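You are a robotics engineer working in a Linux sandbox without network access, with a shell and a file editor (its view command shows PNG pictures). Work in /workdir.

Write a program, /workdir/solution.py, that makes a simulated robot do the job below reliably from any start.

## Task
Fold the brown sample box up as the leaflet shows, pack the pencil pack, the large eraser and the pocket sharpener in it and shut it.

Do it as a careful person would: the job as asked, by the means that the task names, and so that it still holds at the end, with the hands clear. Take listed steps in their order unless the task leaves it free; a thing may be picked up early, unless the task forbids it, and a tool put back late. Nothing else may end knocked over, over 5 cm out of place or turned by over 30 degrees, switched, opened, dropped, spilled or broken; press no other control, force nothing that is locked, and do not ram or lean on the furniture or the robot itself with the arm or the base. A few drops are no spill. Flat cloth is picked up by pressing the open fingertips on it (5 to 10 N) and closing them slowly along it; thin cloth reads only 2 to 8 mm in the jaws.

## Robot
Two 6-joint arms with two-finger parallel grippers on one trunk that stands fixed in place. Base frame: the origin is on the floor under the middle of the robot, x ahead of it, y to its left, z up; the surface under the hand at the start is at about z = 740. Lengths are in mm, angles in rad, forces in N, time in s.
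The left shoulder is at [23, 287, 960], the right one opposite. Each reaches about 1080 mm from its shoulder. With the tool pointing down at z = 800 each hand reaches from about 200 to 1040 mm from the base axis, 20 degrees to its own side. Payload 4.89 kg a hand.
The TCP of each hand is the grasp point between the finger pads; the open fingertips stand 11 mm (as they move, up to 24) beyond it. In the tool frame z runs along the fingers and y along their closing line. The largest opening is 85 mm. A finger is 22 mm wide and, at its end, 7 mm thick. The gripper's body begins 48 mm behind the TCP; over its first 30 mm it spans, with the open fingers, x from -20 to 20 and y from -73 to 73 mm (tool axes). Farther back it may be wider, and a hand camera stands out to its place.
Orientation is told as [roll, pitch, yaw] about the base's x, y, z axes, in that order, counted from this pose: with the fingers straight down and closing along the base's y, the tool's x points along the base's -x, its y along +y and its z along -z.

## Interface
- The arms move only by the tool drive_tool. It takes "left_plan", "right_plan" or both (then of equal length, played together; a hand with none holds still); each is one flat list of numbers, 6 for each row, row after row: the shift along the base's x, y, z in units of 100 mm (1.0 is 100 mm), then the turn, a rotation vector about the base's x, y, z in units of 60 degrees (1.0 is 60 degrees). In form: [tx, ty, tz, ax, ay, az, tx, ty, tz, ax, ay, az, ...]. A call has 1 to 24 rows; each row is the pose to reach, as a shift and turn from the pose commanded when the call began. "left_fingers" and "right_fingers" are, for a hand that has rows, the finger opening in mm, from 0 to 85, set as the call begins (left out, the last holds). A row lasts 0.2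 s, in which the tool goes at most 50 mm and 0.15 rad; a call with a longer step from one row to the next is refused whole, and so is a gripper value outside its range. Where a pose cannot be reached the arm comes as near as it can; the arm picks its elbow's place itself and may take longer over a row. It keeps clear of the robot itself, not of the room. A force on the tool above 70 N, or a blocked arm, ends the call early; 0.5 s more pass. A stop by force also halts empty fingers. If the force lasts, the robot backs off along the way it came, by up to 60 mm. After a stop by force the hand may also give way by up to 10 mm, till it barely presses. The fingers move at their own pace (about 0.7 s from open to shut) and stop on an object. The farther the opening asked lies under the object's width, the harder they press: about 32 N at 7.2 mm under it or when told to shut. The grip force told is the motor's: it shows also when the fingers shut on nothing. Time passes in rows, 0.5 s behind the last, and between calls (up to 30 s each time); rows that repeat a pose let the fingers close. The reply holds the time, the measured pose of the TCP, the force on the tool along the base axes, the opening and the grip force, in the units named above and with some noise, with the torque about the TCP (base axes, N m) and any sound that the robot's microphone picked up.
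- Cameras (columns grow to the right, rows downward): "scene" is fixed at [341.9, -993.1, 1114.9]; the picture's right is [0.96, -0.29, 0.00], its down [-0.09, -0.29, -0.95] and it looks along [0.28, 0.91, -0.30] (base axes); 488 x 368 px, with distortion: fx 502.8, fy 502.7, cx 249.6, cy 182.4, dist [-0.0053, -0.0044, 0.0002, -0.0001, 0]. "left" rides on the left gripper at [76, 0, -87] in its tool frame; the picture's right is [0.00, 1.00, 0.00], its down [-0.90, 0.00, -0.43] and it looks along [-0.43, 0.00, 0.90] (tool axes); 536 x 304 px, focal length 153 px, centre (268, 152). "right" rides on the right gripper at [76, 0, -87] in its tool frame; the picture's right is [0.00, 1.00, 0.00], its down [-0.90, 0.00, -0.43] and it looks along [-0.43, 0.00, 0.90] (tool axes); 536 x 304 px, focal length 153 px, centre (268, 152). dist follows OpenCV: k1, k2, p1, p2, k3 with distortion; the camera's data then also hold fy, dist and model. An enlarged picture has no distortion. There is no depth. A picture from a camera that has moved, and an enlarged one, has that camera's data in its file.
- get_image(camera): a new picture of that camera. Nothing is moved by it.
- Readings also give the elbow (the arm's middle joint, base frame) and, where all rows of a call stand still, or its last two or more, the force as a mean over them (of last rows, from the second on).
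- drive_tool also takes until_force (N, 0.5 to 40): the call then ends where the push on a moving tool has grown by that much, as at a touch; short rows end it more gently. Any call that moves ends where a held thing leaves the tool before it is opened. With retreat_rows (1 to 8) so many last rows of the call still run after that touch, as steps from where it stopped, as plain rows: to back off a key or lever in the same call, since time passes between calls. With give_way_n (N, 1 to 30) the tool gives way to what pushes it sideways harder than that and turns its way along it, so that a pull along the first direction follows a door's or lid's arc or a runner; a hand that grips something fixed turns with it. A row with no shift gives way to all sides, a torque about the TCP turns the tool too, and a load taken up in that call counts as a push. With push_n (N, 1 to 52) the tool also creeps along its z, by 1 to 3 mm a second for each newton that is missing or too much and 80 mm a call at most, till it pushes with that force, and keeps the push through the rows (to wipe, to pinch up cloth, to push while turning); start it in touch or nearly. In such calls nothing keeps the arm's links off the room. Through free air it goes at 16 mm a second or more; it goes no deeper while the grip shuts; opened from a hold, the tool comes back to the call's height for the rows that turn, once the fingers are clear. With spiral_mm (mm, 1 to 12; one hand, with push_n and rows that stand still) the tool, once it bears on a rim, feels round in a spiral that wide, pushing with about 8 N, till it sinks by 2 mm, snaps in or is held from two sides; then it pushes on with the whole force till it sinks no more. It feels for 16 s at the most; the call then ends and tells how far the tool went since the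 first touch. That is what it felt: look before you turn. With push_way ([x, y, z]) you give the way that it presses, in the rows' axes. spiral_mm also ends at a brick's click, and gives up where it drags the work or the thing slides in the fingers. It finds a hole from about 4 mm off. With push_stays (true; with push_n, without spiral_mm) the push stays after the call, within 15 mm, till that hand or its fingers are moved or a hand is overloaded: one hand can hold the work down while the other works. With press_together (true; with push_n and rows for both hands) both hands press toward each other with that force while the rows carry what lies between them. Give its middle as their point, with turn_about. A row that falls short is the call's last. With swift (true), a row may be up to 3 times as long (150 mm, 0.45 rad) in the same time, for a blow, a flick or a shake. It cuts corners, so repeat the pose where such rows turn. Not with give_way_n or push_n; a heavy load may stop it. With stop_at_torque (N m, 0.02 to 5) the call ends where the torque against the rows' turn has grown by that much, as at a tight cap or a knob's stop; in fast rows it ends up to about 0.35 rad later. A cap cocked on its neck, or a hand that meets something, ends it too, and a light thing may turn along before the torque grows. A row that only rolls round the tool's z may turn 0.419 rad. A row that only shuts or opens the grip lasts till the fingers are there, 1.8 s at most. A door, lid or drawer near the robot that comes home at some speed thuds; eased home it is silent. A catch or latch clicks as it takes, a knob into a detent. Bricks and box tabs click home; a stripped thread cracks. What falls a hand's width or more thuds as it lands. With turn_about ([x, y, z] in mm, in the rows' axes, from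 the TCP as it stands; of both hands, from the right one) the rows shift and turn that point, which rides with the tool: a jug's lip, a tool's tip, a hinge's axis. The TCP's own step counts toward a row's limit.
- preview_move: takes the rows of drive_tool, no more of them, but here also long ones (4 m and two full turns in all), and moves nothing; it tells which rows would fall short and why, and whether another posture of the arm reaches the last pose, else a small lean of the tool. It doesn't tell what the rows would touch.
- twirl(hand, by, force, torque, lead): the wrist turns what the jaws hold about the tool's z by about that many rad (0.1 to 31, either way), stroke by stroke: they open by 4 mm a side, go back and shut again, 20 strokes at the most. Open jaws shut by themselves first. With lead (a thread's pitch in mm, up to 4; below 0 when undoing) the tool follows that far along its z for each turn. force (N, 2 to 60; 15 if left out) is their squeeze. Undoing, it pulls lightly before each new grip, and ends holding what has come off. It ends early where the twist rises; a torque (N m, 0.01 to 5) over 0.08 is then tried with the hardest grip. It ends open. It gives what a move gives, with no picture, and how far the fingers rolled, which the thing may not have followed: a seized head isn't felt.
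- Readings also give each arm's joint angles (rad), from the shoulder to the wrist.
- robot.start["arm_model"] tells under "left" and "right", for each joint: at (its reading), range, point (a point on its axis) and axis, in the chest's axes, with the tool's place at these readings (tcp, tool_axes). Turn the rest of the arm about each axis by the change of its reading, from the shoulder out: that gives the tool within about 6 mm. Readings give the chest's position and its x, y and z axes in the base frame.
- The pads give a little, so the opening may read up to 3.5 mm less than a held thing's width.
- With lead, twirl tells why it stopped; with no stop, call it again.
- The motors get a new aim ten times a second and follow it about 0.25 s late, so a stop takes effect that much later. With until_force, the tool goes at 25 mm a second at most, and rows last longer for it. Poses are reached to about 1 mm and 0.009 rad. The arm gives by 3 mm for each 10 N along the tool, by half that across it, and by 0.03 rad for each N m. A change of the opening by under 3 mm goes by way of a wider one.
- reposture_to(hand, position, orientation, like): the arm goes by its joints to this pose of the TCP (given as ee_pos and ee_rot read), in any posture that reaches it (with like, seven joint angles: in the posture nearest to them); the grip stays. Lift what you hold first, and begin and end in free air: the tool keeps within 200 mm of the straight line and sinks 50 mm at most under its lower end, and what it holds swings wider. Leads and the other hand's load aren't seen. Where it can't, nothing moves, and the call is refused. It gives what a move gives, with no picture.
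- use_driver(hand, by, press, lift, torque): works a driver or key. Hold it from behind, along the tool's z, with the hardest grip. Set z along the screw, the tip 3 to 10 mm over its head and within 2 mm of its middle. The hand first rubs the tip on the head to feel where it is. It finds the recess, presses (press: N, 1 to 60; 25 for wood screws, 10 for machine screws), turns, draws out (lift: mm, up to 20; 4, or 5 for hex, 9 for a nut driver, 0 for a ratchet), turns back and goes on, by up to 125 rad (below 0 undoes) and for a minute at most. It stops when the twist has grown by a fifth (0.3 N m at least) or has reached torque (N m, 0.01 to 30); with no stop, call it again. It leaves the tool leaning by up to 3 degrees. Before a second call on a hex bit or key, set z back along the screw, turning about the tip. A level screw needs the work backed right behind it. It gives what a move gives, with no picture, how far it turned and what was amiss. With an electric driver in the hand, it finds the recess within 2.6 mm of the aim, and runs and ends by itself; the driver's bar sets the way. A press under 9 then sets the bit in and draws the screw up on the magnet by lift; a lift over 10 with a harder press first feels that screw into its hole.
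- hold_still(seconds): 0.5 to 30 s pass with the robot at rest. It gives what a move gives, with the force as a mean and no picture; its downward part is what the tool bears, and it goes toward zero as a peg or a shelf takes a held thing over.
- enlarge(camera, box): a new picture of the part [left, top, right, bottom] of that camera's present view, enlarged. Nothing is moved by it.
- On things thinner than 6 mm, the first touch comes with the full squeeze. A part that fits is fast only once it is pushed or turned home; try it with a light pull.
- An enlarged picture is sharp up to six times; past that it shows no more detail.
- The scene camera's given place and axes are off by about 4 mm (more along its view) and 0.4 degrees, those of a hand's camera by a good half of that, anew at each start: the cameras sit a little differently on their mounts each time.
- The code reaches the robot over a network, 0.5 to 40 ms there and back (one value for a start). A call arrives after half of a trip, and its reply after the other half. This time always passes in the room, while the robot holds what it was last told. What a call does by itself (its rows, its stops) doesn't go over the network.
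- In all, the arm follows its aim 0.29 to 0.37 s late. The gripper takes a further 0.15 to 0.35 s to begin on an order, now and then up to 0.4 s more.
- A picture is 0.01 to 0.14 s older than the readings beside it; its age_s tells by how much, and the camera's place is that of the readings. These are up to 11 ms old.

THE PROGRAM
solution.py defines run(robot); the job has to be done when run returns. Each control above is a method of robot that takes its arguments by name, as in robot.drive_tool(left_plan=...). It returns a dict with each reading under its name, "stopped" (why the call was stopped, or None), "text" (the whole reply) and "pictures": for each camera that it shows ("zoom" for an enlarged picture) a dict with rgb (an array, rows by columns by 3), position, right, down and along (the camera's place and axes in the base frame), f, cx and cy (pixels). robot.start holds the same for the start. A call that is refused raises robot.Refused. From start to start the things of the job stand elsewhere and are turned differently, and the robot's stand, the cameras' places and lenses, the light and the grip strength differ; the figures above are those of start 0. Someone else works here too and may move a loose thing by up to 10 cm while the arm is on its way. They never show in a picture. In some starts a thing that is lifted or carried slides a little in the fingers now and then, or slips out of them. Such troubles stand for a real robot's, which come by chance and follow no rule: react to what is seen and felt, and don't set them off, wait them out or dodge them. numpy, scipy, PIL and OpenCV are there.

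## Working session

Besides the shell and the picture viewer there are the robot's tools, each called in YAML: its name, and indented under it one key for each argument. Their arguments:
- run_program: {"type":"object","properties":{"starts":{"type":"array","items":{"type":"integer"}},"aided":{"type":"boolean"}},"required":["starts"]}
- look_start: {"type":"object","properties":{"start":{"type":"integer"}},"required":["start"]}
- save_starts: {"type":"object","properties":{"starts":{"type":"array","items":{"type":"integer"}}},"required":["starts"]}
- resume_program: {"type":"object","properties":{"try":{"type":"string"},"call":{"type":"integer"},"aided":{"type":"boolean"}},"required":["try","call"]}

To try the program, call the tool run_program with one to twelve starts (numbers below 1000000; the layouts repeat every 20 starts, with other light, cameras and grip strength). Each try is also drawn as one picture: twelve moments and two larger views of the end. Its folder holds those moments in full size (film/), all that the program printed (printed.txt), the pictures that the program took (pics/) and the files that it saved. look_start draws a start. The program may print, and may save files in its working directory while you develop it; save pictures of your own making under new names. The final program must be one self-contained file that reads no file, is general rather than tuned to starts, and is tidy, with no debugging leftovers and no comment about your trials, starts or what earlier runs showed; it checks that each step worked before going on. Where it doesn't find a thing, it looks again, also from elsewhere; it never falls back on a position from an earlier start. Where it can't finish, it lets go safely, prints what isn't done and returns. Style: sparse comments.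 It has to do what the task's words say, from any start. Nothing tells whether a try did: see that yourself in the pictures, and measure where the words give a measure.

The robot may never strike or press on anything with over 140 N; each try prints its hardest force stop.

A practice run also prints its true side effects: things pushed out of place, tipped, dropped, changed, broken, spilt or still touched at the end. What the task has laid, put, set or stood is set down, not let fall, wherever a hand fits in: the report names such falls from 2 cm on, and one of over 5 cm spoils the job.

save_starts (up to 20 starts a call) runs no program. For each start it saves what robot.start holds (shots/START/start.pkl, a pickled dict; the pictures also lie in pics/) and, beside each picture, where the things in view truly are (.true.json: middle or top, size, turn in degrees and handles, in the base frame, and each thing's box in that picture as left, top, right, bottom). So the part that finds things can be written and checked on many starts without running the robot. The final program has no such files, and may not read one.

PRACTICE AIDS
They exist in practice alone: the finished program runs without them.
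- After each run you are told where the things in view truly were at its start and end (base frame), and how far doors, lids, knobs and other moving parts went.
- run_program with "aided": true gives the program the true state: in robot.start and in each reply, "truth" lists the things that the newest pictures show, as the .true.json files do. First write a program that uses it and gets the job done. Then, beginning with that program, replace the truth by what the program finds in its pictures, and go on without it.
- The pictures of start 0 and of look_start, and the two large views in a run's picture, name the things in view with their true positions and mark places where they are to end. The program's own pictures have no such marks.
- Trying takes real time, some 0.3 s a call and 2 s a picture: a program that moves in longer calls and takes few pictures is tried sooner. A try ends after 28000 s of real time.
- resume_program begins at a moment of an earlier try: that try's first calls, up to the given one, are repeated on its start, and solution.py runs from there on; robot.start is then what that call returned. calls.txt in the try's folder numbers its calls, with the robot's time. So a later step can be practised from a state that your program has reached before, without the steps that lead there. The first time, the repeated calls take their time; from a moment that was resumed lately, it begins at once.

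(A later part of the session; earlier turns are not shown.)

```bash
cd /workdir; cat dev/m0.py dev/m1.py dev/m2.py
```

```text
"""Folds the sample box as its leaflet shows, packs three things in it and shuts it."""
import cv2
import numpy as np
from scipy.optimize import least_squares
from scipy.spatial.transform import Rotation

TABLE = 740.0
CARD = 2.8
LEFT, RIGHT = 'left', 'right'
HANDS = (LEFT, RIGHT)
UP = np.array([0.0, 0.0, 1.0])
LEVEL = np.eye(3)
TOOL_DOWN = np.diag([-1.0, 1.0, -1.0])


class Stuck(Exception):
    pass


# ---------------------------------------------------------------- geometry

def vec(*parts):
    return np.array(parts, float)


def cos_sin(degrees):
    return np.cos(np.radians(degrees)), np.sin(np.radians(degrees))


def turn(axis, degrees=None):
    """Rotation about a unit axis, or by a rotation vector if no angle is given."""
    scale = 1.0 if degrees is None else np.radians(degrees)
    return Rotation.from_rotvec(np.asarray(axis, float) * scale).as_matrix()


def rot_x(degrees):
    return turn((1, 0, 0), degrees)


def rot_y(degrees):
    return turn((0, 1, 0), degrees)


def rot_z(degrees):
    return turn((0, 0, 1), degrees)


def rotation_vector(matrix):
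    return Rotation.from_matrix(matrix).as_rotvec()


def wrap(degrees, period=360):
    return (degrees + period / 2) % period - period / 2


def tip_reach(opening):
    """How far the fingertips stand beyond the TCP."""
    return np.sqrt(57.5 ** 2 - max(opening / 2 - 5.5, 0) ** 2) - 33.3


class Frame:
    """A place on the table. The box's has x along its length and y toward the lid."""

    def __init__(self, x, y, yaw):
        self.x, self.y, self.yaw = x, y, yaw
        self.origin = vec(x, y, TABLE)
        self.axes = rot_z(yaw)

    def to_base(self, points):
        return self.origin + np.asarray(points, float) @ self.axes.T

    def from_base(self, points):
        return (np.asarray(points, float) - self.origin) @ self.axes

    def tip(self, point, tilt=LEVEL, corner=(0, 0)):
        """Tool pose that puts the shut fingers' tip, or a corner of it, at the point."""
        tool = self.axes @ tilt @ TOOL_DOWN
        return self.to_base(point) - tool @ vec(*corner, 24), tool

    def tip_of(self, pose, corner=(0, 0)):
        return self.from_base(pose[0] + pose[1] @ vec(*corner, 24))


# ---------------------------------------------------------------- the card

SIDE_X, SIDE_Y = 114.0, 78.3
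WALL_Y, WALL, RIM, INNER = 81.6, 48.0, 6.9, 44.5
LID, LID_X, FLAP = 153.0, 109.5, 39.1
LID_Y = WALL_Y + WALL
FLAP_Y = LID_Y + LID
INNER_Y = -(WALL_Y + WALL + RIM)


def strip(y0, x0, y1, x1=None):
    x1 = x0 if x1 is None else x1
    return [(-x0, y0), (x0, y0), (x1, y1), (-x1, y1)]


def card_panels():
    """name: (parent, a point on the crease, the way out from it, convex outline when flat)"""
    panels = {
        'floor': (None, (0, 0), (0, 1), strip(-WALL_Y, SIDE_X, WALL_Y)),
        'front': ('floor', (0, -WALL_Y), (0, -1), strip(-WALL_Y, 115, -LID_Y)),
        'rim': ('front', (0, -LID_Y), (0, -1), strip(-LID_Y, 110.5, INNER_Y)),
        'inner': ('rim', (0, INNER_Y), (0, -1), strip(INNER_Y, 110.5, -181, 107.7)),
        'back': ('floor', (0, WALL_Y), (0, 1), strip(WALL_Y, 113.5, LID_Y)),
        'lid': ('back', (0, LID_Y), (0, 1), strip(LID_Y, LID_X, FLAP_Y)),
        'flap': ('lid', (0, FLAP_Y), (0, 1), strip(FLAP_Y, 104.5, FLAP_Y + FLAP, 92.5))}
    for sx in (-1, 1):
        side = [(SIDE_X, -SIDE_Y), (161.4, -SIDE_Y), (161.4, SIDE_Y), (SIDE_X, SIDE_Y)]
        wing = [(LID_X, 136), (118, 137.3), (125, 142), (132.5, 150), (140.5, 163),
                (148.7, 179.5), (148.7, 260), (LID_X, 275)]
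        tab = [(45, -181), (80, -181), (78, -184), (47, -184)]
        parts = [(('side', sx), 'floor', (SIDE_X, 0), (1, 0), side),
                 (('wing', sx), 'lid', (LID_X, 0), (1, 0), wing),
                 (('tab', sx), 'inner', (0, -181), (0, -1), tab)]
        for sy, cut, end in ((-1, 117.5, 136.7), (1, 113.5, 133)):
            ear = [(116.8, SIDE_Y), (159.3, SIDE_Y), (159.3, cut), (149.4, end), (116.8, end)]
            parts.append((('ear', sx, sy), ('side', sx), (0, sy * SIDE_Y), (0, sy),
                          [(x, sy * y) for x, y in ear]))
        for name, parent, crease, out, outline in parts:
            panels[name] = (parent, (sx * crease[0], crease[1]), (sx * out[0], out[1]),
                            [(sx * x, y) for x, y in outline])
    return panels


PANELS = card_panels()
SLABS = [np.array([(x, y, z) for z in (0, CARD) for x, y in panel[3]]) for panel in PANELS.values()]
SLAB_STARTS = np.cumsum([0] + [len(slab) for slab in SLABS])


def card_corners(folds):
    """All panels' corners in the box's frame. With folds['tipped'] the box lies on its back wall."""
    placed, corners = {None: (LEVEL, np.zeros(3))}, []
    for (name, (parent, crease, out, _)), slab in zip(PANELS.items(), SLABS):
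        axes, shift = placed[parent]
        angle = folds.get(name, 0)
        if parent is None and folds.get('tipped'):
            angle, crease, out = folds.get('back', 0), (0, WALL_Y), (0, -1)
        if angle:
            fold, pivot = turn((out[1], -out[0], 0), angle), vec(*crease, CARD / 2)
            axes, shift = axes @ fold, shift + axes @ (pivot - fold @ pivot)
        placed[name] = axes, shift
        corners.append(slab @ axes.T + shift)
    return np.vstack(corners)


def slabs_of(corners):
    return np.split(corners, SLAB_STARTS[1:-1])


# ---------------------------------------------------------------- seeing the box

MOUNT_SPREAD = vec(2.0, 2.0, 3.0, 0.004, 0.004, 0.004)


class View:
    """A picture with its camera. `mount` corrects the camera's told place and axes.

    Colours are taken relative to the table's `tint`, which drops the light's colour cast."""

    def __init__(self, picture, camera, mount=np.zeros(6), tint=None):
        self.camera, self.mount = camera, mount
        self.told_place = np.array(picture['position'], float)
        self.told_axes = np.array([picture[k] for k in ('right', 'down', 'along')], float).T
        self.focus, self.centre = picture['f'], vec(picture['cx'], picture['cy'])
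        rgb = cv2.GaussianBlur(np.asarray(picture['rgb'], np.float32), (0, 0), 0.7)
        red, green, blue = np.moveaxis(rgb + 4, 2, 0)
        self.shape, self.light, self.brown = red.shape, rgb.sum(2), red - blue
        colour = np.log(np.dstack([red / blue, red / green]))
        if tint is None:
            grey = (self.light > 150) & (np.abs(colour).max(2) < 0.3)
            tint = np.percentile(colour[grey], 20, axis=0) if grey.sum() > 500 else np.zeros(2)
        self.tint = tint
        self.warmth, self.redness = np.moveaxis(colour - tint, 2, 0)
        self.card = ((self.warmth > 0.52) & (self.light > 60) & (self.redness > 0.15)
                     & (self.redness < 0.5 * self.warmth + 0.06))
        self.clear = np.ones(self.shape, bool)

    def place(self):
        return self.told_place + self.told_axes @ self.mount[:3]

    def project(self, points, mount=None):
        """Pixels and depths of points in the base frame."""
        mount = self.mount if mount is None else mount
        local = ((points - self.told_place) @ self.told_axes - mount[:3]) @ turn(mount[3:])
        depth = np.maximum(local[..., 2:], 5.0)
        return self.centre - 0.5 + self.focus * local[..., :2] / depth, local[..., 2]

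    def on_plane(self, pixels, height):
        rays = np.c_[(np.asarray(pixels, float) + 0.5 - self.centre) / self.focus, np.ones(len(pixels))]
        rays = rays @ (self.told_axes @ turn(self.mount[3:])).T
        return self.place() + rays * ((TABLE + height - self.place()[2]) / np.minimum(rays[:, 2:], -1e-3))

    def paint(self, solids):
        mask = np.zeros(self.shape, np.uint8)
        for solid in solids:
            pixels, depth = self.project(solid)
            if depth.max() > 5:
                hull = cv2.convexHull(np.round(np.clip(pixels, -3e4, 3e4) * 16).astype(np.int32))
                cv2.fillConvexPoly(mask, hull, 1, shift=4)
        return mask > 0

    def hide(self, solids):
        self.clear &= ~self.paint(solids)

    def sample(self, image, pixels):
        grid = pixels.astype(np.float32)
        return cv2.remap(image.astype(np.float32), grid[..., 0], grid[..., 1], cv2.INTER_LINEAR)


def hand_solids(pose, opening, own):
    """Convex pieces that cover a gripper and, unless it carries the camera, its wrist."""
    gap = opening / 2
    if own:
        parts = [[(min(26, tip_reach(opening) + 3), 13, side * (gap - 1), side * (gap + 10)),
                  (0, 14, side * (gap - 1), side * (gap + 16)), (-22, 20, side * (gap - 8), side * (gap + 26)),
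                  (-50, 24, 0, side * 75), (-70, 40, 0, side * 75)] for side in (-1, 1)]
    else:
        parts = [[(z, x, -y, y) for z, x, y in (
            (29, 17, gap + 14), (-10, 19, gap + 20), (-50, 28, 74), (-80, 48, 74),
            (-90, 105, 74), (-150, 105, 74), (-170, 70, 70), (-380, 130, 130))]]
    solids = []
    for levels in parts:
        rings = [[(sx * x, y, z) for sx in (-1, 1) for y in ys] for z, x, *ys in levels]
        solids += [pose[0] + np.array(a + b, float) @ pose[1].T for a, b in zip(rings, rings[1:])]
    return solids


def search_box(views, folds):
    """Rough place of the box, by matching its plan to the card seen anywhere on the table."""
    cell, radius = 5.0, 80
    xs, ys = np.arange(-100, 1350, cell), np.arange(-1050, 1050, cell)
    grid = np.stack([*np.meshgrid(xs, ys), np.full((len(ys), len(xs)), TABLE + CARD)], -1)
    votes = np.zeros(grid.shape[:2], np.float32)
    for view in views:
        pixels, depth = view.project(grid)
        votes += view.sample((2.0 * view.card - 1) * view.clear, pixels) * (depth > 50)
    votes = np.clip(votes, -1, 1)
    corners, best = card_corners(folds), (-np.inf, None)
    for yaw in range(-90, 91, 3):
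        plan = np.zeros((2 * radius + 1,) * 2, np.uint8)
        for slab in slabs_of((corners @ rot_z(yaw).T)[:, :2] / cell + radius):
            cv2.fillConvexPoly(plan, cv2.convexHull(np.round(slab).astype(np.int32)), 1)
        pattern = 2.0 * plan - cv2.dilate(plan, np.ones((11, 11)))
        score = cv2.matchTemplate(votes, pattern.astype(np.float32), cv2.TM_CCORR) / np.abs(pattern).sum()
        _, top, _, (i, j) = cv2.minMaxLoc(score)
        if top > best[0]:
            best = top, Frame(xs[i + radius], ys[j + radius], yaw)
    return best[1] if best[0] > 0.3 else None


def outline_points(view, corners):
    """Points on the card's expected silhouette: two corner numbers, a share, pixel and normal."""
    pixels, depth = view.project(corners)
    rows = []
    for start, end in zip(SLAB_STARTS, SLAB_STARTS[1:]):
        if depth[start:end].min() < 20:
            continue
        hull = start + cv2.convexHull(pixels[start:end].astype(np.float32), returnPoints=False).ravel()
        for a, b in zip(hull, np.roll(hull, -1)):
            along = pixels[b] - pixels[a]
            length, count = np.linalg.norm(along), int(np.linalg.norm(corners[b] - corners[a]) / 5)
            if length > 5:
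                rows += [(a, b, share, along[1] / length, -along[0] / length)
                         for share in (np.arange(count) + 1) / (count + 1)]
    rows = np.array(rows).reshape(-1, 5)
    a, b, share, normal = rows[:, 0].astype(int), rows[:, 1].astype(int), rows[:, 2:3], rows[:, 3:]
    at, _ = view.project(corners[a] * (1 - share) + corners[b] * share)
    if len(rows):
        probes = at[:, None] + normal[:, None] * vec(-4, 0, 2, 5)[:, None]
        keep = view.sample(view.paint(slabs_of(corners)), probes)[:, 2:].max(1) < 0.3
        keep &= view.sample(view.clear, probes).min(1) > 0.99
        return a[keep], b[keep], share[keep], at[keep], normal[keep]
    return a, b, share, at, normal


def edge_offsets(view, at, normal, reach):
    """How far along each normal the card really ends, in pixels; nan where no edge shows."""
    steps = np.arange(-reach - 3, reach + 3.1, 0.5)
    probes = at[:, None] + normal[:, None] * steps[:, None]
    card, brown = view.sample(view.card, probes) > 0.5, view.sample(view.brown, probes)
    clear = view.sample(view.clear, probes) > 0.99
    offsets = np.full(len(at), np.nan)
    for n in range(len(at)):
        ends = [k for k in np.flatnonzero(card[n, :-1] & ~card[n, 1:])
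                if 6 <= k < len(steps) - 7 and card[n, k - 3:k].all()
                and not card[n, k + 1:k + 5].any() and clear[n, k + 6]]
        if ends:
            k = min(ends, key=lambda k: abs(steps[k]))
            fall = np.maximum(-np.diff(brown[n, k - 5:k + 6]), 0) ** 2
            offsets[n] = fall @ (steps[k - 5:k + 5] + 0.25) / max(fall.sum(), 1e-6)
    return offsets


def fit_box(views, frame, folds, loose=(), calibrate=()):
    """Fits the box's place, the loose folds and the named cameras' mounts to the card's edges.

    Returns the place, the folds and the share of the expected outline that was found."""
    spread = np.r_[30, 30, 10, [6.0] * len(loose), np.tile(MOUNT_SPREAD, len(calibrate))]
    guess = np.r_[frame.x, frame.y, frame.yaw, [folds[name] for name in loose], np.zeros(6 * len(calibrate))]

    def unpack(values):
        mounts = dict(zip(calibrate, values[3 + len(loose):].reshape(-1, 6)))
        return Frame(*values[:3]), {**folds, **dict(zip(loose, values[3:]))}, mounts

    def misses(values, edges, scale):
        place, angles, mounts = unpack(values)
        corners, errors = place.to_base(card_corners(angles)), []
        for view, a, b, share, found, normal in edges:
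            at, _ = view.project(corners[a] * (1 - share) + corners[b] * share, mounts.get(view.camera))
            errors.append(((at - found) * normal).sum(1))
        errors = np.concatenate(errors) / scale
        return np.r_[np.sign(errors) * np.sqrt(np.log1p(errors ** 2)), (values - guess) / spread]

    values = guess
    for reach, scale in ((16, 4.0), (8, 1.5), (4, 0.8)):
        place, angles, mounts = unpack(values)
        corners, edges, expected = place.to_base(card_corners(angles)), [], 0
        for view in views:
            view.mount = mounts.get(view.camera, view.mount)
            a, b, share, at, normal = outline_points(view, corners)
            if len(a):
                offsets = edge_offsets(view, at, normal, reach)
                seen = np.isfinite(offsets)
                found = at + normal * offsets[:, None]
                edges.append((view, a[seen], b[seen], share[seen], found[seen], normal[seen]))
                expected += len(a)
        count = sum(len(edge[1]) for edge in edges)
        if count < 25:
            return frame, folds, 0.0
        values = least_squares(misses, values, args=(edges, scale), x_scale=spread, max_nfev=25).x
    place, angles, mounts = unpack(values)
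    for view in views:
        view.mount = mounts.get(view.camera, view.mount)
    return place, angles, (np.abs(misses(values, edges, scale)[:count]) < 1.4).sum() / expected


def fold_seen(view, frame, folds, name, angles):
    """Those of the angles that agree with the silhouette about as well as the best one."""
    wrong = []
    for angle in angles:
        shape = view.paint(slabs_of(frame.to_base(card_corners({**folds, name: angle}))))
        wrong.append(((shape != view.card) & view.clear).sum())
    wrong = np.array(wrong) - min(wrong)
    return [angle for angle, count in zip(angles, wrong) if count <= max(0.1 * wrong.max(), 30)]


# ---------------------------------------------------------------- seeing the things

THINGS = {'pencil pack': ('red', (195, 47, 17)),
          'eraser': ('green', (68, 31, 17)),
          'sharpener': ('blue', (48, 32, 18))}


class Block:
    """One of the things as a cuboid: its place, its size as it lies and its underside's height."""

    def __init__(self, x, y, yaw, size, base=0.0):
        self.frame, self.size, self.base = Frame(x, y, yaw), size, base

    def corners(self, margin=0.0):
        length, width, height = self.size
        return self.frame.to_base([(sx * (length / 2 + margin), sy * (width / 2 + margin), self.base + z)
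                                   for sx in (-1, 1) for sy in (-1, 1) for z in (0, height)])

    def distance(self, other):
        return np.linalg.norm(self.frame.origin - other.frame.origin)

    def overlaps(self, other):
        xs, ys = (np.linspace(6 - side / 2, side / 2 - 6, 7) for side in self.size[:2])
        points = other.frame.from_base(self.frame.to_base([(x, y, 0) for x in xs for y in ys]))
        return (np.abs(points[:, :2]) < vec(*other.size[:2]) / 2).all(1).any()


def colour_masks(view):
    lit, warmth, redness = view.light > 45, view.warmth, view.redness
    return {'red': lit & (redness > 0.3) & (redness > 0.5 * warmth + 0.12),
            'green': lit & (redness < np.minimum(-0.04, 1.1 * warmth - 0.08)),
            'blue': lit & (warmth < -0.04) & (redness > 0.9 * warmth + 0.09)}


def likeness(view, masks, colour, blob, around):
    """For each pixel, how much it looks like part of the blob's thing, and whether like table or card."""
    light = view.light / np.median(view.light[around])
    brown = view.warmth > 0.56
    table = (np.abs(view.warmth) < 0.15) & (np.abs(view.redness) < 0.08) & (light < 1.5)
    # Print, glare and white parts have no colour: they count where they lie in or on the blob.
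    hull = cv2.fillConvexPoly(np.zeros(view.shape, np.uint8), cv2.convexHull(blob), 1) > 0
    parts = cv2.connectedComponents((hull | ~(brown | table | (light < 0.4))).astype(np.uint8))[1]
    score = np.where((parts == np.median(parts[hull])) & ~brown, 0.6, np.where(light < 0.4, -0.3, -1.0))
    for name, mask in masks.items():
        score[mask] = 1.0 if name == colour else -1.0
    return score * view.clear, table | brown


def fit_block(view, score, middle, size, base):
    """Moves a block of this size from a pixel to where it covers the most score. Returns both."""
    def cover(values):
        return score[view.paint([Block(*values, size, base).corners()])].sum()

    x, y, _ = view.on_plane([middle], base + 0.75 * size[2])[0]
    values = max((vec(x, y, yaw) + rot_z(yaw) @ vec(along, 0, 0)
                  for yaw in range(0, 180, 15) for along in (-11, 0, 11)), key=cover)
    best = cover(values)
    for step in (8, 4, 2, 1, 0.5):
        for _ in range(12):
            moves = np.vstack([rot_z(values[2]).T, -rot_z(values[2]).T]) * step
            trial = max(values + moves, key=cover)
            if cover(trial) <= best:
                break
            values, best = trial, cover(trial)
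    return best, Block(*values, size, base)


def find_block(view, name, near, within, floor_at, supports):
    """The best match for the named thing, however it lies, within a distance of a place, or None."""
    colour, (length, width, height) = THINGS[name]
    sizes = {(length, width, height): 1.0, (length, height, width): 0.9}
    if length < 70:
        sizes[width, height, length] = 0.8
    masks = colour_masks(view)
    blobs = cv2.morphologyEx((masks[colour] & view.clear).astype(np.uint8), cv2.MORPH_CLOSE, np.ones((5, 5)))
    best = 0.45, None
    for blob in cv2.findContours(blobs, cv2.RETR_EXTERNAL, cv2.CHAIN_APPROX_NONE)[0]:
        pixels, floor = blob[:, 0], 0.0
        for _ in range(2):
            (x, y), sides, _ = cv2.minAreaRect(view.on_plane(pixels, floor + height)[:, :2].astype(np.float32))
            floor = floor_at(x, y)
        away = np.hypot(x - near[0], y - near[1])
        cut_off = pixels.min() < 1 or (pixels + 2 > view.shape[::-1]).any()
        if (len(pixels) < 8 or away > within or (cut_off and away > 150)
                or not 0.06 * length * width < sides[0] * sides[1] < 3 * length * width):
            continue
        middle = view.project(vec(x, y, TABLE + floor + height))[0]
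        score, ground = likeness(view, masks, colour, blob, view.paint([Block(x, y, 0, (150, 150, 50)).corners()]))

        def best_lie(base):
            fits = [fit_block(view, score, middle, size, base) for size in sizes]
            return max(fits, key=lambda fit: fit[0] * sizes[fit[1].size])

        cover, block = best_lie(floor)
        tops = [below.base + below.size[2] for below in supports if block.overlaps(below)]
        if tops:
            cover, block = max(map(best_lie, tops), key=lambda fit: fit[0])
        shown = (view.paint([block.corners()]) & view.clear).sum()
        whole = cv2.contourArea(cv2.convexHull(view.project(block.corners())[0].astype(np.float32)))
        ring = view.paint([block.corners(14)]) & ~view.paint([block.corners(4)]) & view.clear
        if shown > max(0.5 * whole, 25) and ring.any():
            quality = cover / shown - 2 * masks[colour][ring].mean() - max(0.5 - ground[ring].mean(), 0) - away / 5000
            if quality > best[0]:
                best = quality, block
    return best[1]
```

```bash
cd /workdir; cat dev/m3.py; sed -n 1,230p dev/m4.py
```

```text
# ---------------------------------------------------------------- moving the arms

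def other(hand):
    return LEFT if hand == RIGHT else RIGHT


class Arms:
    """Drives the hands through poses (position, axes) given in the base frame."""

    def __init__(self, robot):
        self.robot, self.reading, self.clicks = robot, robot.start, 0
        self.aim = {hand: self.pose(hand) for hand in HANDS}
        self.holding = {}

    def pose(self, hand):
        turned = Rotation.from_euler('xyz', self.reading[hand + '_ee_rot']).as_matrix()
        return vec(*self.reading[hand + '_ee_pos']), turned @ TOOL_DOWN

    def force(self, hand):
        return vec(*self.reading[hand + '_force'])

    def load(self, hand):
        return np.linalg.norm(self.force(hand))

    def opening(self, hand):
        return self.reading[hand + '_grip_width']

    def take(self, reading):
        self.reading = reading
        self.clicks += reading['text'].count('click')

    def rest(self, seconds):
        self.take(self.robot.hold_still(seconds=seconds))

    def rows(self, hand, poses, step):
        (place, axes), rows = self.aim[hand], []
        for to_place, to_axes in poses:
            twist = rotation_vector(to_axes @ axes.T)
            count = max(1, int(np.ceil(max(np.linalg.norm(to_place - place) / step, np.linalg.norm(twist) / 0.14))))
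            rows += [(place + (to_place - place) * k / count, turn(twist * k / count) @ axes)
                     for k in range(1, count + 1)]
            place, axes = to_place, to_axes
        return rows

    def together(self, ways, fingers=None, step=40, wait=0, **options):
        """Plays each hand's poses at `step` mm a row. Returns False if the move was stopped."""
        plans = {hand: self.rows(hand, poses, step) for hand, poses in ways.items()}
        count = max(map(len, plans.values())) + wait
        plans = {hand: rows + rows[-1:] * (count - len(rows)) for hand, rows in plans.items()}
        for first in range(0, count, 24):
            order = dict(options)
            for hand, rows in plans.items():
                place, axes = self.aim[hand]
                order[hand + '_plan'] = [float(value) for p, a in rows[first:first + 24] for value in
                                         (*(p - place) / 100, *rotation_vector(a @ axes.T) / (np.pi / 3))]
                if fingers is not None and first == 0:
                    order[hand + '_fingers'] = float(fingers)
            self.take(self.robot.drive_tool(**order))
            for hand, rows in plans.items():
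                self.aim[hand] = self.aim_after(hand, rows[first:first + 24], options.get('push_way'))
            if self.reading['stopped']:
                # A stop makes both hands give way, also one that holds the box down.
                for hand in set(self.holding) - set(ways):
                    self.aim[hand] = self.aim_after(hand, [self.aim[hand]], None)
                    self.press(hand, -UP, self.holding[hand])
                return False
        return True

    def aim_after(self, hand, rows, push_way):
        """The pose that the robot holds as commanded; the next call's rows count from it."""
        (place, axes), (at, at_axes) = rows[-1], self.pose(hand)
        unloaded = at - 0.15 * self.force(hand)
        twist = rotation_vector(at_axes @ axes.T)
        free = self.load(hand) < 2
        if self.reading['stopped'] or (free and (np.linalg.norm(at - place) > 5 or np.linalg.norm(twist) > 0.04)):
            return unloaded, (axes if np.linalg.norm(twist) < 0.04 else at_axes)
        if push_way is not None:
            return place + vec(*push_way) * ((unloaded - place) @ push_way), axes
        if free and at[2] > TABLE + 45:
            return place + 0.3 * (at - place), turn(0.3 * twist) @ axes
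        return place, axes

    def go(self, hand, *poses, **options):
        return self.together({hand: poses or [self.aim[hand]]}, **options)

    def shift(self, hand, by, **options):
        place, axes = self.aim[hand]
        return self.go(hand, (place + by, axes), **options)

    def arrive(self, hand, *poses, **options):
        """A move through free air that has to end at its last pose."""
        place, axes = poses[-1]
        for _ in range(3):
            if not self.go(hand, *poses, **options):
                raise Stuck(f'the {hand} hand met something on its way')
            at, at_axes = self.pose(hand)
            if np.linalg.norm(at - place) < 4 and np.linalg.norm(rotation_vector(at_axes @ axes.T)) < 0.04:
                return
            if self.load(hand) < 2:
                self.aim[hand] = at, at_axes
            poses = poses[-1:]
        raise Stuck(f'the {hand} hand cannot reach its place')

    def press(self, hand, way, newtons, stiffness=3.3, most=5.0, tries=9, until=lambda: False, aside=lambda: 0):
        """Steps along the way till the hand pushes with that force."""
        for attempt in range(tries):
            force = self.force(hand)
            push = -force @ way
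            if until() or (attempt and abs(push - newtons) < 0.12 * newtons + 0.5):
                return True
            relief = (force + push * way) * 0.15 if way[2] < -0.9 and push > 4 else aside()
            self.shift(hand, way * np.clip((newtons - push) / stiffness, -most, most) + relief, wait=1)
        return until()

    def hold(self, hand, newtons, most=5.0):
        self.holding[hand] = newtons
        self.press(hand, -UP, newtons, most=most)

    def rise(self, hand, height):
        """Poses that go gently off whatever the hand touches, till the TCP is that high over the table."""
        place, axes = self.aim[hand]
        now, top = self.pose(hand)[0][2], TABLE + height
        off = min(now + 12, top)
        return [(vec(*place[:2], z), axes) for z in ((place[2] + off) / 2, off, top) if now < top - 15]

    def lift(self, hand, height):
        self.holding.pop(hand, None)
        way = self.rise(hand, height)
        if way:
            self.go(hand, *way)


# ---------------------------------------------------------------- the job

CAMERA_OUT = {LEFT: rot_z(-90), RIGHT: rot_z(90)}
LOOKOUTS = {LEFT: [(0, 240, 270), (-60, 330, 300), (0, 170, 340), (140, 300, 230)],
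            RIGHT: [(0, -130, 270), (-60, -220, 300), (0, -70, 340), (140, -190, 230)]}
PARKING = {LEFT: (-40, 380, 270), RIGHT: (-40, -330, 270)}
HALF_FINGER, HALF_TIP = 11.0, 6.3
OWN_SIDE = {LEFT: 1, RIGHT: -1}
CRAMPED, EASY_REACH = 370.0, 860.0
ROLL_X = -25.0
LID_FOLDS = {('wing', -1): 80, ('wing', 1): 80, 'flap': 40}


def leaning(hand, degrees):
    """Tilt of a tool that leans to its arm's side of the box, and its tip's lowest corner."""
    return rot_x(-OWN_SIDE[hand] * degrees), (0, OWN_SIDE[hand] * HALF_TIP * min(degrees / 5, 1))


def roll_point(front, rim, inner, along):
    """(y, z) of a point on the outside of the inner wall, for these three folds."""
    point, angle = vec(-WALL_Y, CARD / 2), 0
    for fold, length in ((front, WALL), (rim, RIM), (inner, along)):
        angle += fold
        cos, sin = cos_sin(angle)
        point = point + length * vec(-cos, sin)
    return point + CARD / 2 * vec(-sin, -cos)


def lid_point(back, lid, along, gap=CARD / 2):
    """(y, z) of a point on the outside of the lid, for these two folds."""
    cos, sin = cos_sin(back + lid)
    return vec(WALL_Y, CARD / 2) + WALL * vec(*cos_sin(back)) + along * vec(cos, sin) + gap * vec(sin, -cos)


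class Grip(Frame):
    """Where the fingertips take a thing: x runs along the jaws' faces, and the tool may lean that way."""

    def __init__(self, place, yaw, span, lean=0):
        super().__init__(*place[:2], yaw)
        self.span, self.lean = span, lean
        self.dip = HALF_FINGER * abs(cos_sin(lean)[1])

    def moved(self, place, yaw=None):
        return Grip(place, self.yaw if yaw is None else yaw, self.span, self.lean)

    def above(self, height, out=0):
        """Tool pose with the tips' lowest edge at this height, drawn out toward the side it leans to."""
        return self.tip((np.sign(self.lean) * out, 0, height + self.dip), rot_y(self.lean))


class Job:
    def __init__(self, robot):
        self.robot, self.arms = robot, Arms(robot)
        self.box, self.folds, self.things = None, {}, {}
        self.firm, self.done, self.carried = {'tipped'}, set(), {}
        self.shoulders = {hand: vec(*robot.start['chest position']) + robot.start['arm_model'][hand]['point'][0]
                          for hand in HANDS}
        self.mounts = {hand: np.zeros(6) for hand in HANDS}
        self.tints = {hand: None for hand in HANDS}
        self.first_poses = dict(self.arms.aim)
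        self.first_views = {name: self.view_of(picture, name) for name, picture in robot.start['pictures'].items()}

    # ------------------------------------------------------------ looking

    def view_of(self, picture, camera):
        view = View(picture, camera, self.mounts.get(camera, np.zeros(6)), self.tints.get(camera))
        for hand in HANDS:
            view.hide(hand_solids(self.arms.pose(hand), self.arms.opening(hand), hand == camera))
        return view

    def picture(self, camera, points=None):
        """A new view; of a hand's camera, enlarged to the points if there are any."""
        lens = self.first_views[camera]
        size = vec(*lens.shape[::-1])
        low, high = np.zeros(2), size
        if points is not None:
            (first, first_axes), (place, axes) = self.first_poses[camera], self.arms.pose(camera)
            pixels = np.clip(lens.project(first + (points - place) @ axes @ first_axes.T)[0], 0, size)
            half = size * np.clip(((pixels.max(0) - pixels.min(0) + 24) / size).max(), 0.3, 1) / 2
            middle = np.clip((pixels.max(0) + pixels.min(0)) / 2, half, size - half)
            low, high = middle - half, middle + half
        reply = self.robot.enlarge(camera=camera, box=[int(round(v)) for v in (*low, *high)])
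        return self.view_of(reply['pictures']['zoom'], camera)

    def card(self):
        return self.box.to_base(card_corners(self.folds))

    def stretch(self, hand, point):
        return np.linalg.norm((self.box.to_base(point) - self.shoulders[hand])[:2])

    def reaching(self, hand, point, most):
        """The lean toward its arm that a hand needs for a far point."""
        return leaning(hand, np.clip(0.5 * (self.stretch(hand, point) - EASY_REACH), 0, most))

    def park(self, hand):
        self.arms.go(hand, *self.arms.rise(hand, 130), self.box.tip(PARKING[hand]))

    def to_lookout(self, hand, spot=0):
        point = vec(*LOOKOUTS[hand][spot])
        if hand == LEFT and self.folds.get('tipped'):
            point[1] += 90
        self.arms.go(hand, *self.arms.rise(hand, 130), self.box.tip(point), wait=1)

    def move_box(self, box):
        """Notes the box's new place, and with it that of the things in it."""
        for thing in self.things.values():
            if thing and self.inside(thing):
                x, y, _ = box.to_base(self.box.from_base(thing.frame.origin))
                thing.frame = Frame(x, y, thing.frame.yaw + box.yaw - self.box.yaw)
        self.box = box

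    def look(self, hand):
        """Finds the box and its unlocked folds anew with this hand's camera and returns the view."""
        loose = [name for name in self.folds if name not in self.firm]
        for spot in range(3):
            self.to_lookout(hand, spot)
            view = self.picture(hand, self.card())
            box, folds, share = fit_box([view], self.box, self.folds, loose)
            if share < 0.7:
                view = self.picture(hand)
                for start in filter(None, (box, search_box([view], self.folds))):
                    box, folds, share = max((box, folds, share), fit_box([view], start, self.folds, loose),
                                            key=lambda fit: fit[2])
            if share >= 0.65 - 0.1 * spot:
                self.move_box(box)
                self.folds = folds
                return view
        raise Stuck('the box cannot be made out')

    def shows(self, view, name, least, choices=range(0, 111, 10)):
        """Whether the silhouette allows that this fold has at least that angle; else notes its angle."""
        angles = fold_seen(view, self.box, self.folds, name, choices)
        if max(angles) < least:
            self.folds[name] = float(np.median(angles))
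        return max(angles) >= least

    def find_box(self):
        """Finds the flat blank, and from two ways of holding each camera also how it sits on its hand."""
        views = list(self.first_views.values())
        for spots in ([(520, 150), (520, -150)], [(450, 380), (450, -380)], [(680, 200), (680, -200)], None):
            self.box = search_box(views, {})
            if self.box and self.calibrate():
                return
            if spots:
                self.arms.together({hand: [Frame(*spot, 0).tip((0, 0, 330))] for hand, spot in zip(HANDS, spots)}, wait=1)
                views = [self.picture(camera) for camera in self.first_views]
        raise Stuck('the flat box is not found')

    def calibrate(self):
        poses = [{hand: [self.box.tip(LOOKOUTS[hand][0])] for hand in HANDS},
                 {hand: [self.box.tip((0, y, 270), CAMERA_OUT[hand])] for hand, y in zip(HANDS, (190, -70))}]
        for hand in HANDS:
            self.arms.lift(hand, 250)
        views = []
        for ways in poses:
            self.arms.together(ways, fingers=85, wait=1)
            views += [self.picture(hand) for hand in HANDS]
        box, _, share = fit_box(views, self.box, {}, calibrate=HANDS)
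        if share < 0.85:
            return False
        self.box = box
        for view in views[:2]:
            self.mounts[view.camera], self.tints[view.camera] = view.mount, view.tint
        for name in THINGS:
            found = (self.find(view, name, box.origin, 800) for view in views + list(self.first_views.values()))
            self.things[name] = next(filter(None, found), None)
        self.arms.together(poses[0], fingers=0)
        return True

    # ------------------------------------------------------------ holding and creasing

    def pin(self, hand, point, lean, newtons, slack=12.0):
        """Holds the card down at a point, and has the other hand look where the box now is."""
        arms, point, (tilt, corner) = self.arms, vec(*point), leaning(hand, lean)
        for _ in range(4):
            arms.arrive(hand, self.box.tip(point + 110 * UP, tilt, corner), self.box.tip(point + 55 * UP, tilt, corner))
            arms.go(hand, self.box.tip(point - 8 * UP, tilt, corner), step=5, until_force=6)
            down = self.box.tip_of(arms.pose(hand), corner)[2] < point[2] + 9
            if down:
                arms.hold(hand, newtons)
                self.folds['tipped'] = point[1] > WALL_Y
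            else:
                arms.lift(hand, 150)
            self.look(other(hand))
            miss = self.box.tip_of(arms.pose(hand), corner) - point
            if down and abs(miss[1]) < slack and abs(miss[0]) < 12:
                return
            self.unpin(hand)
        raise Stuck('the box cannot be held down')

    def unpin(self, hand):
        if hand in self.arms.holding and self.folds.pop('tipped', False):
            self.arms.shift(hand, 40 * UP, step=4)
        self.arms.lift(hand, 130)

    def flank_at(self, hand, crease, out, width):
        """The function that places the flank of the shut fingers out from and over a crease."""
        out, (tilt, corner) = vec(*out, 0), (CAMERA_OUT[hand], (0, 0))
        if out[0]:
            tilt, corner = self.reaching(hand, vec(*crease, 0) + out * (width + 15), 30)
        return lambda distance, height: self.box.tip(vec(*crease, height) + out * (distance + HALF_FINGER), tilt, corner)

    def raise_edge(self, hand, flank, width, newtons=15, dwell=0):
        """Lifts a flat panel to 55 degrees by pushing on its edge with the fingers' flank."""
        arms = self.arms

        def height():
            return (arms.pose(hand)[0] - flank(0, 0)[0])[2]

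        def back_down():
            return -UP * np.clip(height() - lowest - 0.2, 0, 1.5) * (arms.force(hand)[2] < 4)

        for attempt in range(3):
            inward = flank(0, 0)[0] - flank(1, 0)[0]
            arms.arrive(hand, flank(width - 10, 90), flank(width - 10, 30))
            arms.go(hand, flank(width - 10, 7), flank(width + 4, 7), step=8)
            arms.go(hand, flank(width + 4, 3))
            arms.go(hand, flank(width + 4, -0.8), step=1.3, wait=1)
            for _ in range(3):
                if height() > 0.35 and arms.force(hand)[2] < 4:
                    arms.shift(hand, -UP * min(height() + 0.3, 2), step=1.3, wait=1)
            lowest = min(height(), 0)
            arms.shift(hand, 5 * inward, step=2, wait=1)
            if arms.press(hand, inward, newtons + 2 * attempt, stiffness=4.5, most=2.5, aside=back_down):
                slid = (arms.pose(hand)[0] - flank(width, 0)[0]) @ inward
                self.box = Frame(*(self.box.origin + inward * np.clip(slid, -6, 6))[:2], self.box.yaw)
                (place, axes), radius = arms.aim[hand], width - 0.13 * newtons
                arc = [(place + radius * (inward * (1 - cos) + UP * sin), axes)
                       for cos, sin in map(cos_sin, np.linspace(0, 55, 10)[1:])]
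```

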